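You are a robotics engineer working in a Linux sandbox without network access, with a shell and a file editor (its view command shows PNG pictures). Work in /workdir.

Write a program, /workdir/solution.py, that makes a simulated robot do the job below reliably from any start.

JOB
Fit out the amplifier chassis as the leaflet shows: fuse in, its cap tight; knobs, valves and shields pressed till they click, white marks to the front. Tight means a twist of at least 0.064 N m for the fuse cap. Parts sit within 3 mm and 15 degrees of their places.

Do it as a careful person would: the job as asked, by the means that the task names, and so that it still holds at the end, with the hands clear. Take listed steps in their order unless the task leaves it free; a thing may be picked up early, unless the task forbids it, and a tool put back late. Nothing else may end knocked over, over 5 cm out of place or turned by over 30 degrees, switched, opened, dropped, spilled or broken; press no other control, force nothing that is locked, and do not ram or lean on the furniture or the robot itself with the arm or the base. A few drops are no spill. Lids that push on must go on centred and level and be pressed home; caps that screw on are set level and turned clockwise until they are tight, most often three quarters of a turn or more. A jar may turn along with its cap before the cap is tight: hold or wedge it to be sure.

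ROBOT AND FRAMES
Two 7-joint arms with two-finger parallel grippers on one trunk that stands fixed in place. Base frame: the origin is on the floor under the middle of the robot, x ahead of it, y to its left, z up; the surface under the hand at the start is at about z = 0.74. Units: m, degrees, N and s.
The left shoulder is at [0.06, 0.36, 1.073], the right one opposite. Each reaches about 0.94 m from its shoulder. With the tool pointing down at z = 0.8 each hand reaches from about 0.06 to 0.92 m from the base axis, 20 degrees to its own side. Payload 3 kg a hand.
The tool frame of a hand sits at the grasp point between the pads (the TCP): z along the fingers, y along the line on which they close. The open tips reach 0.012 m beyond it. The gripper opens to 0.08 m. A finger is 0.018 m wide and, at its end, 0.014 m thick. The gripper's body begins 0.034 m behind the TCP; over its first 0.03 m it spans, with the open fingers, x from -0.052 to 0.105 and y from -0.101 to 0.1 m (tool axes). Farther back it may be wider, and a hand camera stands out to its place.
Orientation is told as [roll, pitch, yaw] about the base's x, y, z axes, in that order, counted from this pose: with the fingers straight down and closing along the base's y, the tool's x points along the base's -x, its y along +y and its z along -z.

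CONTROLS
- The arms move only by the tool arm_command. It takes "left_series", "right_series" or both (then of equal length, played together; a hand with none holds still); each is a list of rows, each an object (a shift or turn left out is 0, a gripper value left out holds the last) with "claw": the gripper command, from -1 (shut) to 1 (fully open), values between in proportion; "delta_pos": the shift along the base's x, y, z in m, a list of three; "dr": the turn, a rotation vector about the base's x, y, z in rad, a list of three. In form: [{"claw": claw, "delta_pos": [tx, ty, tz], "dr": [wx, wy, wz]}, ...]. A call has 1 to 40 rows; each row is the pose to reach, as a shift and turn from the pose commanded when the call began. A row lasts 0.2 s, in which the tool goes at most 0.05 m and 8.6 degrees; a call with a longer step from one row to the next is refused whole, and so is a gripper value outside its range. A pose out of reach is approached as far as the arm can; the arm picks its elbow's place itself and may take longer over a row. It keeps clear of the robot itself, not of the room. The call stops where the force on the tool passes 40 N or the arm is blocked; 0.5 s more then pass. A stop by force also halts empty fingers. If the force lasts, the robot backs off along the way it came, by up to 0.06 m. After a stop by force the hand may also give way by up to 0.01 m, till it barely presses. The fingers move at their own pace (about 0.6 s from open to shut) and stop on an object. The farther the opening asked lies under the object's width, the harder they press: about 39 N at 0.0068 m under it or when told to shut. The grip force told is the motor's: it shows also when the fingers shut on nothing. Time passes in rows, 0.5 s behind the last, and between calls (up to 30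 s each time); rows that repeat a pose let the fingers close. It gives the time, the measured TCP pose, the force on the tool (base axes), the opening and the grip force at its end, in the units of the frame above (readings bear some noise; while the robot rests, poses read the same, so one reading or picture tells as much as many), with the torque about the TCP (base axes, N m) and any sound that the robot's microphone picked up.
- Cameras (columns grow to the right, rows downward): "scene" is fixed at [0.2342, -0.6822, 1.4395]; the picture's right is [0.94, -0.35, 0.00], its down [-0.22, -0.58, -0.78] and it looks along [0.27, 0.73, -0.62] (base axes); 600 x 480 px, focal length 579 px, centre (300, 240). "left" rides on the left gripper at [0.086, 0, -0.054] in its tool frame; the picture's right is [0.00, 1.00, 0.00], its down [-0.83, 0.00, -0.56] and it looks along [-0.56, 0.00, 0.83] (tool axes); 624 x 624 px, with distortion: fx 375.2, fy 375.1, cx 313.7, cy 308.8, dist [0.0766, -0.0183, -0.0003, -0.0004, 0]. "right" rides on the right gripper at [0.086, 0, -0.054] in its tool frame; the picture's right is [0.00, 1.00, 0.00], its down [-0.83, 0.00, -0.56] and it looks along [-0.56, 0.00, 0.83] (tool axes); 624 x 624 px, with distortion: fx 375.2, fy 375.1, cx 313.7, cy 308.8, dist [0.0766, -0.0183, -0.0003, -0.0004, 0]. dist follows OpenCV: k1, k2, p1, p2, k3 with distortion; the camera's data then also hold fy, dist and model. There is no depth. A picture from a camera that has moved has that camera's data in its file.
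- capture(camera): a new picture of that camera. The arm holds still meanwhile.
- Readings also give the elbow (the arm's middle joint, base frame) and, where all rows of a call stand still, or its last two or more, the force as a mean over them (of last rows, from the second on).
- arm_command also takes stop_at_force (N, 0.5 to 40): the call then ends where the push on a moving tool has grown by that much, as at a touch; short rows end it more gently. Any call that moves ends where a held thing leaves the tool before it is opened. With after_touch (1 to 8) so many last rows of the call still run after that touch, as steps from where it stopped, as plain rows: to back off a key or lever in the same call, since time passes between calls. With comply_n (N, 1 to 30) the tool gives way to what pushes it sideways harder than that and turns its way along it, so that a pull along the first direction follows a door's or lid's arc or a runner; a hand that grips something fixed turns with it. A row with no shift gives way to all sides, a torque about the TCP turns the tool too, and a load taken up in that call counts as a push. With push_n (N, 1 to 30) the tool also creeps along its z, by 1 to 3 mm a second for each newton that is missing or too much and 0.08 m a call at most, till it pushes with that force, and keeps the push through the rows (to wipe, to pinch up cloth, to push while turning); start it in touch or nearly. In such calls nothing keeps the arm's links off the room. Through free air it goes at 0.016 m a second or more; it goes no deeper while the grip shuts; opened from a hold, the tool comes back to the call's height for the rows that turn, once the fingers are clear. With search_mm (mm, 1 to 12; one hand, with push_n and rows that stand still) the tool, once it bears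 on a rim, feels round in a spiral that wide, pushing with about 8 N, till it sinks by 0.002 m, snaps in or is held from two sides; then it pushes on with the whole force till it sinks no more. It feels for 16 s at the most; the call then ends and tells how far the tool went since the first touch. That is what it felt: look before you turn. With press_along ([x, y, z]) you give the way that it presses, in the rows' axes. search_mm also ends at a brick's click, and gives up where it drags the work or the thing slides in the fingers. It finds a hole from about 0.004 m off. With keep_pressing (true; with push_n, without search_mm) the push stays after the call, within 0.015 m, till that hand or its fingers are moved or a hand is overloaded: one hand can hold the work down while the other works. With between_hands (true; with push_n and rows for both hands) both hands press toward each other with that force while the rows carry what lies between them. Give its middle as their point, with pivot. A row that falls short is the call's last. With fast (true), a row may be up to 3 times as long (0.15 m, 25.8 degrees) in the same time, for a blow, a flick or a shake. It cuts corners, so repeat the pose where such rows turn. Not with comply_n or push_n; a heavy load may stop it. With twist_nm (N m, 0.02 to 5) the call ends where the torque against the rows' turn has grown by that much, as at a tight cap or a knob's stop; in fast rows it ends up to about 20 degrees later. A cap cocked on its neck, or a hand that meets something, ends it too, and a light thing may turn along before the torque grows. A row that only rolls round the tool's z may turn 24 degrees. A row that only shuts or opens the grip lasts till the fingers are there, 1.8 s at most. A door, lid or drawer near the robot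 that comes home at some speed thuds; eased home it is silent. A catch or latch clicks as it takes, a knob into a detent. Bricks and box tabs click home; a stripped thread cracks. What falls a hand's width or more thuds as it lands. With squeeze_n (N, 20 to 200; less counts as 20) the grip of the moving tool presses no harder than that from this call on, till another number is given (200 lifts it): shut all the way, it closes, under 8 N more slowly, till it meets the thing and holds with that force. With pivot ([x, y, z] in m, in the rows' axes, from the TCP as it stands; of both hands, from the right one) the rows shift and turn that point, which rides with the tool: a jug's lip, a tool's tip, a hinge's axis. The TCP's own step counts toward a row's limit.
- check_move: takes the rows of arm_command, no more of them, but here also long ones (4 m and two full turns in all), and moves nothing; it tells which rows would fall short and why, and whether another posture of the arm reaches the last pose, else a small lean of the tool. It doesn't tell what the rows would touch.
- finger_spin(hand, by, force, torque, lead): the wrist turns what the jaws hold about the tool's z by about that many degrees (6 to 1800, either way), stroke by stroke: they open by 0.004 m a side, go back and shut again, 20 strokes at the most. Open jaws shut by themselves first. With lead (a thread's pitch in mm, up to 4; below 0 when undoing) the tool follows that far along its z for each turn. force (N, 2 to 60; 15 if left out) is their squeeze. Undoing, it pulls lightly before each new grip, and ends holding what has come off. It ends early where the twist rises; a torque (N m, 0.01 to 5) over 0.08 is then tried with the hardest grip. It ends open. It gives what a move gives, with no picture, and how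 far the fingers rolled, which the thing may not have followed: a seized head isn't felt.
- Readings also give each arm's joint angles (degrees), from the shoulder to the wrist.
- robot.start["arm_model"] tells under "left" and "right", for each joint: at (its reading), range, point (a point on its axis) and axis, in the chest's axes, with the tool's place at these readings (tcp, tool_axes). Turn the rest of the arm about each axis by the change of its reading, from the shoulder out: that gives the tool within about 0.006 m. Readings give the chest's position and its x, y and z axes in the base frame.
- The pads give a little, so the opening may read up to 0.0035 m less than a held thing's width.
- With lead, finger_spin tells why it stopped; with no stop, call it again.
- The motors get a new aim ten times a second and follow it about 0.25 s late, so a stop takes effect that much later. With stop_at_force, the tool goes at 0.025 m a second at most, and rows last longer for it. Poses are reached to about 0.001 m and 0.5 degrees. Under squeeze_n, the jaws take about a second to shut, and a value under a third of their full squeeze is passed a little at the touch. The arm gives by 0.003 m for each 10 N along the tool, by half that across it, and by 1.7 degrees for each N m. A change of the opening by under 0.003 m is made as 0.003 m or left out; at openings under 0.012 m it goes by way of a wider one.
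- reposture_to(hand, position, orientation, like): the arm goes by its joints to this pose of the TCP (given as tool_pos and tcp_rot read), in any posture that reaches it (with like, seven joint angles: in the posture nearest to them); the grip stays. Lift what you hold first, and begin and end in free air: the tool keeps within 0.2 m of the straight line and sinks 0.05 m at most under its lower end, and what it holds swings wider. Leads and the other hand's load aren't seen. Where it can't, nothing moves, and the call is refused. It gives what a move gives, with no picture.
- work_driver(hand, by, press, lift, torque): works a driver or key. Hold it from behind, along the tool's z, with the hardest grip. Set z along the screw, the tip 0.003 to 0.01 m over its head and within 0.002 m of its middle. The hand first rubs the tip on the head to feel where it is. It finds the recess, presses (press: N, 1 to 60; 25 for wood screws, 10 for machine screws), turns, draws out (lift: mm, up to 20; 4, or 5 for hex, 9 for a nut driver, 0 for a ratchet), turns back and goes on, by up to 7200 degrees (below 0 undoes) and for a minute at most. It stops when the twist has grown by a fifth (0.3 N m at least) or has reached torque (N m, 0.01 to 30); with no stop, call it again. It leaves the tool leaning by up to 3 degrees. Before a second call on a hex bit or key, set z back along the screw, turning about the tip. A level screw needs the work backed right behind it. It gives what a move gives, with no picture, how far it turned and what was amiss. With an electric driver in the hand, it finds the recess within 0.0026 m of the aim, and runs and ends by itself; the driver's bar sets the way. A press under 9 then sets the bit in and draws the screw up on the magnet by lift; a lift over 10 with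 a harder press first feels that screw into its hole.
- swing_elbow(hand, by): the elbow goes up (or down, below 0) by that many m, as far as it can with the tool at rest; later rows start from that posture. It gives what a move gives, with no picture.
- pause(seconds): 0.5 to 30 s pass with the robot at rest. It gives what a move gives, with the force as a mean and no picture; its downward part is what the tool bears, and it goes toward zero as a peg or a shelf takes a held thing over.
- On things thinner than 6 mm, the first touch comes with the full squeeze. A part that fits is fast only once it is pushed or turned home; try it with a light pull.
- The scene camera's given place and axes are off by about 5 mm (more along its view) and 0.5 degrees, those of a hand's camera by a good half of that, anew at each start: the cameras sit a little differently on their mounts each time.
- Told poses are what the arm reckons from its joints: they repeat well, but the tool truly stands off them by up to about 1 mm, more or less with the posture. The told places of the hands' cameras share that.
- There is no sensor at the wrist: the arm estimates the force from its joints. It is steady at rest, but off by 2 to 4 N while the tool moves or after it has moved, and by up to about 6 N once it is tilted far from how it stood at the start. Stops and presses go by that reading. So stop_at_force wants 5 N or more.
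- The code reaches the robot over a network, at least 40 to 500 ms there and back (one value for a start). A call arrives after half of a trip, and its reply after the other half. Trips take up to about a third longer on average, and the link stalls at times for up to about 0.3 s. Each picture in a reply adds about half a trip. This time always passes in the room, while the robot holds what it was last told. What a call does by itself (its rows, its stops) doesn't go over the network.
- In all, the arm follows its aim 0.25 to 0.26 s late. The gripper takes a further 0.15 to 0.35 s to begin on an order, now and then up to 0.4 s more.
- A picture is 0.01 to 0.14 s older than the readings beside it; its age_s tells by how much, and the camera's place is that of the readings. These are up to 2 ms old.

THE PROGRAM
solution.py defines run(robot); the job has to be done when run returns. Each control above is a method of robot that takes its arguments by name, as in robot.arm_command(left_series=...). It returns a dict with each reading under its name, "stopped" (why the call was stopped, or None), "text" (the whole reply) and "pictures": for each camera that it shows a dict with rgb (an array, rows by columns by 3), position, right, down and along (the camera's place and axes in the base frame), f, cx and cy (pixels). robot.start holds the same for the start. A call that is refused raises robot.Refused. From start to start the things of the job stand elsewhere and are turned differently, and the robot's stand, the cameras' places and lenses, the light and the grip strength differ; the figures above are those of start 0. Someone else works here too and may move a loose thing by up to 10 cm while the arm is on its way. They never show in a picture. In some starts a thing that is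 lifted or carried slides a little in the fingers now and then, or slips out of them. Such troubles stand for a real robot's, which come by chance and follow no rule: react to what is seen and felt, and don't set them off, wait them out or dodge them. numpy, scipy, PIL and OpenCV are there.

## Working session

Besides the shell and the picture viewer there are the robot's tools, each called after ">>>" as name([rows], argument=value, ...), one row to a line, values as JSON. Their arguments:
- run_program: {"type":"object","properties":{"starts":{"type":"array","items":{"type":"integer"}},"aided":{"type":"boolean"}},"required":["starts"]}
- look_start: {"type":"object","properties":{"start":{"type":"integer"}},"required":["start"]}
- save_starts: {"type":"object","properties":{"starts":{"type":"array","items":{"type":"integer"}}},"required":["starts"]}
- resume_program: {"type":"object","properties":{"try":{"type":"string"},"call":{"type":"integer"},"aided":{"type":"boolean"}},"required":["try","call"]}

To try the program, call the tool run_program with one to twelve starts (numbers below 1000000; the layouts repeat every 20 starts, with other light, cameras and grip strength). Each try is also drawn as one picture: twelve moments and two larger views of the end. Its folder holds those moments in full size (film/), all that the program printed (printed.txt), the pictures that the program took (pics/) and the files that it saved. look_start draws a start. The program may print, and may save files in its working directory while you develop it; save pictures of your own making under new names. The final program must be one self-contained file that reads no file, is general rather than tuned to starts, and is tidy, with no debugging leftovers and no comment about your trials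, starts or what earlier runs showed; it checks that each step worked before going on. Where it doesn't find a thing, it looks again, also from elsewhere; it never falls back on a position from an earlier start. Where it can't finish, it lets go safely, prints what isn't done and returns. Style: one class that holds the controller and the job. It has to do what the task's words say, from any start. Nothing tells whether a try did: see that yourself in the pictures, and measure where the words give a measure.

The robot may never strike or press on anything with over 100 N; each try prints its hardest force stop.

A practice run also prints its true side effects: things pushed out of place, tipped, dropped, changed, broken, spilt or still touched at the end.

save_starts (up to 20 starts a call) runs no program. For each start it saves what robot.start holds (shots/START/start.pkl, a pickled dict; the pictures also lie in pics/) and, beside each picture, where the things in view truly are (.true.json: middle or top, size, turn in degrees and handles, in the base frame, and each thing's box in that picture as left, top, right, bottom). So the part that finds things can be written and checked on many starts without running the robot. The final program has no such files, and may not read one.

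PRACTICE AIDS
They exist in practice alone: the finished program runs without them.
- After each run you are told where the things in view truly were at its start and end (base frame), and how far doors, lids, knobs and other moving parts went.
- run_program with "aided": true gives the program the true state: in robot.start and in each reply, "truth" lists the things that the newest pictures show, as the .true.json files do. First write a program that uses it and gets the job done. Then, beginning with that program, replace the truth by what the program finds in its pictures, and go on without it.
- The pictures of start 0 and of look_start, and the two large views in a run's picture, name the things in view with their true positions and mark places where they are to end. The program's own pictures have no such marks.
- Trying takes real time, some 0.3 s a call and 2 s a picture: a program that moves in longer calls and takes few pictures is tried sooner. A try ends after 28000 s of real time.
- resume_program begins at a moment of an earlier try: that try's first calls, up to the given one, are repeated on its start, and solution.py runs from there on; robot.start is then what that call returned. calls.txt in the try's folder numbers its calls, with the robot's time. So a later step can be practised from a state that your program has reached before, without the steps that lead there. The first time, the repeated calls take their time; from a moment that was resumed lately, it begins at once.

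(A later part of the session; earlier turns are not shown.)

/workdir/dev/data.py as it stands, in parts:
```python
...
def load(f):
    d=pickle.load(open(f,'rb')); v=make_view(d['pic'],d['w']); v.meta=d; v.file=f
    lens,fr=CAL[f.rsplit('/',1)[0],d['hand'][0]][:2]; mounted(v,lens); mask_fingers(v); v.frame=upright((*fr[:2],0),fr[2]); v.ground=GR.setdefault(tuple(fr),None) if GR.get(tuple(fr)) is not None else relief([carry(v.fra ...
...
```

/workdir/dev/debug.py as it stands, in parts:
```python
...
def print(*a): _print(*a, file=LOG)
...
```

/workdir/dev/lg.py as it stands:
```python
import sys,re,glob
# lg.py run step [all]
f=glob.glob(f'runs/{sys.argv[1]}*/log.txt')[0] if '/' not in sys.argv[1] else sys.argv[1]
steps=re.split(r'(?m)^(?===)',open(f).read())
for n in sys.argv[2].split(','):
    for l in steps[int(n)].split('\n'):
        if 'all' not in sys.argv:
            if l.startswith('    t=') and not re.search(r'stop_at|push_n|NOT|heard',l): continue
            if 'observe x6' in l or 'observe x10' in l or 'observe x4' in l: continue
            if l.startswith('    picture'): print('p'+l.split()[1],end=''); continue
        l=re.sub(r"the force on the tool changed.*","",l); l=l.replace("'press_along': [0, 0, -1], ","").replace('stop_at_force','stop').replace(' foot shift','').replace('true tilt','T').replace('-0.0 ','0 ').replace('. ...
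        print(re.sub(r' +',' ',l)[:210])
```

View /tmp/v.png

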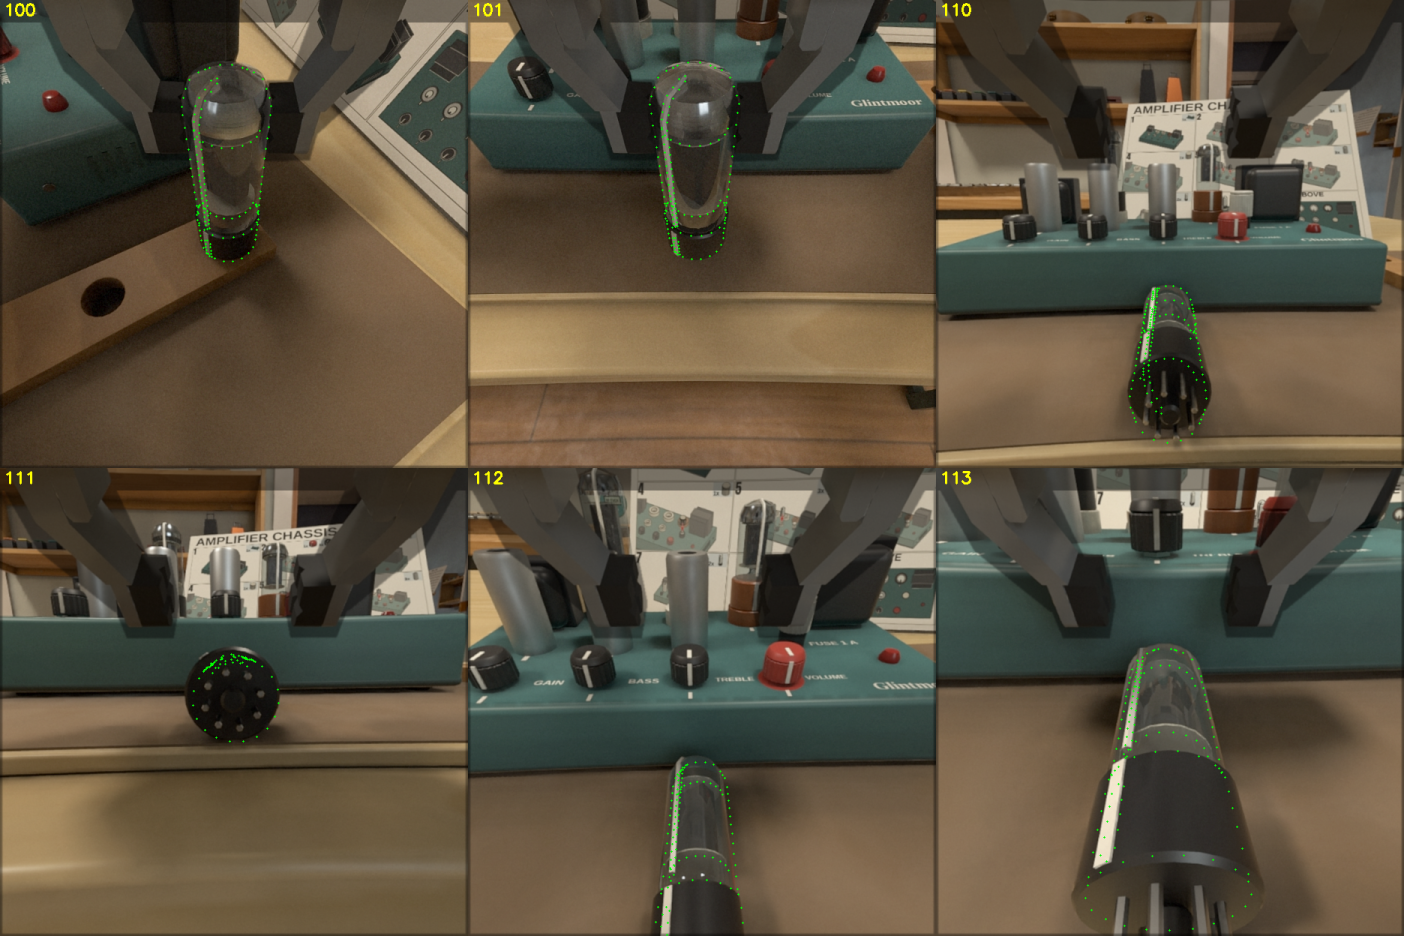

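```bash
cd /workdir && python - <<'E'
import pickle
d=pickle.load(open('shots/0/start.pkl','rb'))
for h in('left','right'):
    m=d['arm_model'][h]; print(h,[(j['at'],j['range']) for j in m['joints']] if 'joints' in m else m)
print(d['arm_model']['right'])
E
python dev/lg.py 024_start176 6 all | grep -v "picture" | cut -c1-170 | awk 'NR<=8 || /plan|seated|took|track|entered|Tz.*n6|n6 /' | head -80
```

```text
left {'at': [4.95, -16.29, 6.5, 141.17, 2.19, 55.01, 9.9], 'range': [[-164.0, 164.0], [-99.0, 99.0], [-164.0, 164.0], [6.0, 174.0], [-164.0, 164.0], [-33.0, 179.0], [-209.0, 119.0]], 'point': [[0.06, 0.36, 0.0], [0.06, 0.36, 0.0], [-0.0283, 0.3676, 0.3033], [0.0493, 0.3516, 0.3263], [0.4053, 0.2861, 0.1738], [0.4053, 0.2861, 0.1738], [0.492, 0.271, 0.0669]], 'axis': [[0.0, 0.0, -1.0], [0.0862, 0.9963, 0.0], [0.2794, -0.0242, -0.9599], [0.1939, 0.9805, 0.0317], [-0.8073, 0.1411, 0.573], [0.1724, 0.985, 0.0004], [-0.0005, -0.0003, 1.0]], 'slides': [False, False, False, False, False, False, False], 'tcp': [0.4921, 0.271, -0.0331], 'tool_axes': [[-1.0, 0.0006, -0.0005], [0.0006, 1.0, 0.0003], [0.0005, 0.0003, -1.0]]}
right {'at': [11.73, 5.87, 5.25, 106.56, -0.58, 67.6, 17.09], 'range': [[-164.0, 164.0], [-99.0, 99.0], [-164.0, 164.0], [6.0, 174.0], [-164.0, 164.0], [-33.0, 179.0], [-209.0, 119.0]], 'point': [[0.06, -0.36, 0.0], [0.06, -0.36, 0.0], [0.0916, -0.3534, 0.3143], [0.1701, -0.3294, 0.3059], [0.5396, -0.2161, 0.2359], [0.5396, -0.2161, 0.2359], [0.6237, -0.1901, 0.1289]], 'axis': [[0.0, 0.0, 1.0], [-0.2033, 0.9791, 0.0], [0.1001, 0.0208, 0.9948], [-0.2916, 0.9565, 0.0094], [0.8833, 0.273, -0.381], [-0.2953, 0.9554, 0.0], [0.0, 0.0, -1.0]], 'slides': [False, False, False, False, False, False, False], 'tcp': [0.6237, -0.1901, 0.0289], 'tool_axes': [[-1.0, -0.0015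, 0.0], [-0.0015, 1.0, 0.0], [0.0, 0.0, -1.0]]}
{'at': [11.73, 5.87, 5.25, 106.56, -0.58, 67.6, 17.09], 'range': [[-164.0, 164.0], [-99.0, 99.0], [-164.0, 164.0], [6.0, 174.0], [-164.0, 164.0], [-33.0, 179.0], [-209.0, 119.0]], 'point': [[0.06, -0.36, 0.0], [0.06, -0.36, 0.0], [0.0916, -0.3534, 0.3143], [0.1701, -0.3294, 0.3059], [0.5396, -0.2161, 0.2359], [0.5396, -0.2161, 0.2359], [0.6237, -0.1901, 0.1289]], 'axis': [[0.0, 0.0, 1.0], [-0.2033, 0.9791, 0.0], [0.1001, 0.0208, 0.9948], [-0.2916, 0.9565, 0.0094], [0.8833, 0.273, -0.381], [-0.2953, 0.9554, 0.0], [0.0, 0.0, -1.0]], 'slides': [False, False, False, False, False, False, False], 'tcp': [0.6237, -0.1901, 0.0289], 'tool_axes': [[-1.0, -0.0015, 0.0], [-0.0015, 1.0, 0.0], [0.0, 0.0, -1.0]]}
== fuse cap (-0.006, -0.075)
 unreachable right [269.7 -300.6 758.4 | 0 -45 -4.4] [496.4 -375.9 769.5 | 0 48.6 -40.0]
 unreachable right [269.7 -300.6 758.4 | 0 -45 -4.4] [434.1 -377.8 769.5 | 0 48.6 -60.0]
 t=171.9 r n12 [400 -500 1100 | 0 0 0.0] err [-1.2 0.6 -0.4 | 0.1 -0.2 0.0] F [-0.2, 0.7, 0.0] Tz -0.04 w 0.0133 
 unreachable left [269.7 -300.6 758.4 | 0 -45 -4.4] [323.6 -85.8 769.5 | 0 48.6 -140.0]
 unreachable left [269.7 -300.6 758.4 | 0 -45 -4.4] [323.6 -25.8 769.5 | 0 48.6 -140.0]
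 unreachable left [269.7 -300.6 758.4 | 0 -45 -4.4] [323.5 -145.8 769.5 | 0 48.6 -140.0]
 unreachable left [269.7 -300.6 758.4 | 0 -45 -4.4] [323.7 84.2 769.5 | 0 48.6 -140.0]
 plan 57.2s fuse cap rel [-211.2 -221.2 750.4] tilt 93.6 mark 176 | err [ 0.9 -0.3 0.4] T 90 mark 175 left cost 0.2 lying final False [269.7 -300.6 754.8 | 0 0 -4.4] -> [
 took lens -0.03 lean 90.3 fuse cap rel [-211.8 -221.9 750.5] tilt 90 mark 175 | err [ 0.3 -0.9 0.5] T 90 mark 175
 track q 0.81 [0.21 0. 0.01] lean 90.3->90.3 spin 0 fuse cap rel [-172. -0.6 778.4] tilt 86.6 mark 180 | err [ 0.3 -0.7 0.4] T 86 mark -178
 plan 6.9s fuse cap rel [-171.6 -1. 759.6] tilt 86.6 mark 180 | err [ 0.7 -1. 0.6] T 90 mark -180 left cost 8.8 standing final False [309.5 -81 767.4 | 0 -45 -0.4] -> [32
 plan 13.8s fuse cap rel [-171.6 -1. 759.6] tilt 86.6 mark 180 | err [ 0.7 -1. 0.6] T 90 mark -180 left cost 9 standing final False [309.5 -81 767.4 | 0 -35 -0.4] -> [324
 took lens -0.01 lean 56.7 fuse cap rel [-172.7 -2. 760.3] tilt 91.5 mark 179 | err [-1.5 -0. 0.3] T 90 mark 176
 track q 1.77 [0.02 0. 0.03] lean 56.7->56.7 spin 0 fuse cap rel [-158.5 168.5 781.1] tilt 4.9 mark 41 | err [ 0.9 -1.6 2.1] T 4 mark 66
 plan 1.4s fuse cap rel [-161. 168.6 760.8] tilt 0 mark 41 | err [ 0.4 -0.5 -0.2] T 0 mark 66 left cost 1.1 standing final True [329.4 88.5 770 | 0 0 10.0] -> [484.2 -155
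 took lens -0.00 lean -0.1 fuse cap rel [-161.3 167.5 761.1] tilt 0.4 mark 40 | err [ 0.1 -0.6 0.1] T 0 mark 67
 track q 1.40 [-0.19 0. -0. ] lean -0.1->-0.1 spin 0 fuse cap rel [ -5.6 -75.6 859. ] tilt 0.5 mark 30 | err [ 0.6 -0.8 -0. ] T 0 mark 57
 entered True foot 816.4
 seated True q 1.17 dz 0.1 fuse cap rel [ -6. -75. 827.9] tilt 0 mark 31 | err [ 0.1 -1.2 -0.1] T 0 mark 57
 t=281.9 l n6 [483.2 -155.7 833.6 | 0 0 -50.0] err [0.3 -1.4 0.2 | 0 0 -0.3] F [-1.4, 0.4, -3.1] Tz 0.03 w 0.0275 
 t=287.7 l n6 [483.2 -155.7 833.6 | 0 0 -50.0] err [0 0.4 0.4 | -0.1 0.1 0.0] F [-3.7, 4.0, 1.6] Tz -0.01 w 0.0201 
 t=294.3 l n6 [483.2 -155.7 833.6 | 0 0 -50.0] err [0.1 0.3 0.5 | -0.1 0.1 -0.1] F [-4.5, 5.0, 0.8] Tz -0.19 w 0.0194 
 t=300.7 l n6 [483.2 -155.7 833.6 | 0 0 -50.0] err [0.3 -0.2 0.3 | -0.1 0 -0.1] F [-3.1, 4.1, -1.7] Tz -0.14 w 0.0201 
 t=307.8 l n6 [483.2 -155.7 833.6 | 0 0 -50.0] err [0.2 0.3 1 | -0.3 0.1 0.0] F [-3.8, 5.1, 0.2] Tz -0.17 w 0.0204 
 t=314.7 l n6 [483.2 -155.7 833.6 | 0 0 -50.0] err [0 0.2 0.7 | -0.3 0.1 0.1] F [-3.6, 4.3, 0.1] Tz -0.15 w 0.019 
 t=321.3 l n6 [483.2 -155.7 833.6 | 0 0 -50.0] err [-0.2 0.2 0.9 | -0.2 -0.1 -0.1] F [-4.6, 5.4, 0.4] Tz -0.25 w 0.0201 
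 t=328 l n6 [483.2 -155.7 833.6 | 0 0 -50.0] err [0.6 -0.5 0.4 | -0.2 0.1 0.0] F [-0.8, 2.6, -0.9] Tz -0.02 w 0.0201 
 t=334.2 l n6 [483.2 -155.7 833.6 | 0 0 -50.0] err [0.4 0 0.7 | -0.2 0.1 0.0] F [-2.2, 3.4, 0.6] Tz -0.23 w 0.019 
 t=340.8 l n6 [483.2 -155.7 833.6 | 0 0 -50.0] err [-0.1 0.4 0.5 | -0.3 0 -0.2] F [-4.5, 5.0, -1.4] Tz -0.12 w 0.0201 
 t=347.7 l n6 [483.2 -155.7 833.6 | 0 0 -50.0] err [0 0 0.8 | -0.2 -0.2 -0.1] F [-3.4, 5.5, 1.5] Tz -0.13 w 0.0201 
 t=354.8 l n6 [483.2 -155.7 833.6 | 0 0 -50.0] err [0.2 -0.1 0.4 | 0.1 0 0.1] F [-2.6, 5.3, -0.1] Tz -0.42 w 0.019 
 t=361.2 l n6 [483.2 -155.7 833.6 | 0 0 -50.0] err [0 -0.4 0.4 | 0 0.1 -0.2] F [-2.8, 4.2, -1.6] Tz -0.08 w 0.0197 
 t=367.1 l n6 [483.2 -155.7 833.6 | 0 0 -50.0] err [0.5 -0.3 0.4 | 0.1 0 -0.3] F [-1.0, 5.4, 0.3] Tz -0.02 w 0.0197 
 t=373.8 l n6 [483.2 -155.7 833.6 | 0 0 -50.0] err [0.3 0 0.2 | 0.1 0.1 0.0] F [-1.9, 3.7, -0.6] Tz -0.08 w 0.0197 
 t=380.4 l n6 [483.2 -155.7 833.6 | 0 0 -50.0] err [1 -0.9 0.1 | 0.1 -0.1 0.0] F [1.6, 0.0, 0.3] Tz -0.12 w 0.0197 
 t=386.4 l n6 [483.2 -155.7 833.6 | 0 0 -50.0] err [0.9 -0.8 0.3 | 0.1 -0.1 -0.1] F [0.4, 1.6, -0.9] Tz -0.1 w 0.0197 
 t=392.8 l n6 [483.2 -155.7 833.6 | 0 0 -50.0] err [0.3 -0.4 0.3 | 0.1 0 -0.3] F [0.8, 0.8, -1.4] Tz -0.09 w 0.0197 
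 t=399 l n6 [483.2 -155.7 833.6 | 0 0 -50.0] err [0.7 -0.6 0.3 | 0.1 -0.1 -0.1] F [-0.1, 1.9, 0.4] Tz -0.32 w 0.0197 
 t=405.2 l n6 [483.2 -155.7 833.6 | 0 0 -50.0] err [0.2 -0.6 0.3 | 0.1 0 -0.2] F [1.1, 0.7, -0.2] Tz -0.15 w 0.0197 
 t=411.4 l n6 [483.2 -155.7 833.6 | 0 0 -50.0] err [0.7 -1 0.1 | 0.1 -0.1 -0.2] F [1.7, -1.0, -1.7] Tz -0.05 w 0.0197 
 t=417.6 l n6 [483.2 -155.7 833.6 | 0 0 -50.0] err [0.1 0.2 0.2 | 0 -0.1 -0.2] F [-2.3, 4.8, -2.9] Tz -0.1 w 0.0197 
 t=424 l n6 [483.2 -155.7 833.6 | 0 0 -50.0] err [0.7 -1 0.2 | 0.1 0 -0.3] F [3.7, 0.0, 0.8] Tz -0.19 w 0.0197 
 t=430.1 l n6 [483.2 -155.7 833.6 | 0 0 -50.0] err [0.5 -0.5 0.1 | 0 -0.1 -0.3] F [1.3, 0.5, -1.5] Tz -0.06 w 0.0197 
 t=436.6 l n6 [483.2 -155.7 833.6 | 0 0 -50.0] err [0.3 -0.4 0.2 | 0 -0.1 0.1] F [-0.5, 1.2, -3.0] Tz -0.03 w 0.0197 
 t=442.6 l n6 [483.2 -155.7 833.6 | 0 0 -50.0] err [0.4 -0.4 0.1 | 0.1 -0.1 0.1] F [1.5, -0.3, -1.2] Tz -0.17 w 0.0197 
 t=448.6 l n6 [483.2 -155.7 833.6 | 0 0 -50.0] err [0.7 -0.6 0.2 | 0 -0.1 -0.2] F [-0.7, -1.3, -0.2] Tz -0.13 w 0.0197 
 t=454.6 l n6 [483.2 -155.7 833.6 | 0 0 -50.0] err [0.5 -0.7 0.3 | 0 -0.1 -0.1] F [-2.7, 0.5, -0.1] Tz -0.19 w 0.0197 
 t=460.6 l n6 [483.2 -155.7 833.6 | 0 0 -50.0] err [0.5 -0.7 0.2 | 0.1 0 -0.2] F [-0.9, 2.2, -1.5] Tz -0.34 w 0.0197 
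 t=466.4 l n6 [483.2 -155.7 833.6 | 0 0 -50.0] err [0.4 -0.6 0.2 | 0 -0.1 0.0] F [1.9, 1.3, -2.6] Tz -0.14 w 0.0197 
```

```bash
cd /workdir; ls; ls dev; wc -l dev/*.py solution.py; cat dev/build.sh; ls runs | tail -20
```

```text
dev
pics
runs
shots
solution.py
start0
truth_all.py
act.py
act_014.py
aided1.py
ba0.pkl
ba1.pkl
ba2.pkl
base.py
build.sh
c1.py
c2.py
c3.py
c4.py
cal.pkl
cal13.pkl
cam.py
core.py
crop.py
d1.py
d2.py
data.py
debug.py
dim_cap.pkl
dim_fuse.pkl
dim_knob.pkl
dim_power.pkl
dim_rect.pkl
dim_shield.pkl
dim_small.pkl
dims.py
fit.py
h1.py
h2.py
k1.py
lg.py
model.py
mont.py
p1.py
rl.py
see.py
see_014.py
slides.py
sol_014.py
t1.py
t2.py
t3.py
t4.py
t5.py
t6.py
t7.py
t8.py
v.py
v1.py
v2.py
v3.py
v4.py
v5.py
vis.py
x1.py
y1.py
   610 dev/act.py
   533 dev/act_014.py
   309 dev/aided1.py
    62 dev/base.py
    23 dev/c1.py
    10 dev/c2.py
    27 dev/c3.py
     8 dev/c4.py
    30 dev/cam.py
  1113 dev/core.py
    10 dev/crop.py
    25 dev/d1.py
    13 dev/d2.py
    33 dev/data.py
   117 dev/debug.py
    33 dev/dims.py
    29 dev/fit.py
    32 dev/h1.py
    15 dev/h2.py
     9 dev/k1.py
    12 dev/lg.py
   133 dev/model.py
    10 dev/mont.py
    49 dev/p1.py
     8 dev/rl.py
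   503 dev/see.py
   489 dev/see_014.py
    13 dev/slides.py
  1113 dev/sol_014.py
    10 dev/t1.py
    42 dev/t2.py
    42 dev/t3.py
    18 dev/t4.py
    32 dev/t5.py
    10 dev/t6.py
    15 dev/t7.py
    23 dev/t8.py
    13 dev/v.py
    19 dev/v1.py
     7 dev/v2.py
    10 dev/v3.py
    29 dev/v4.py
    14 dev/v5.py
   107 dev/vis.py
    23 dev/x1.py
    10 dev/y1.py
  1230 solution.py
  7025 total
cd /workdir; cat dev/see.py dev/act.py > dev/core.py
if [ "$1" = final ]; then cp dev/core.py solution.py; else cat dev/core.py dev/debug.py $@ > solution.py; fi
python -m pyflakes dev/core.py 2>/dev/null; python -c "
import ast;ast.parse(open('solution.py').read())
import sys; sys.path.insert(0,'dev'); import core; print(len(core.BODY),len(core.FINGER))"
013_start120
013_start126
013_start129
013_start133
013_start136
013_start137
013_start138
013_start139
014_start144
015_start144
016_start144
017_start144
018_start144
019_start144
020_start144
021_start144
022_start144
023_start144
024_start160
024_start176
```

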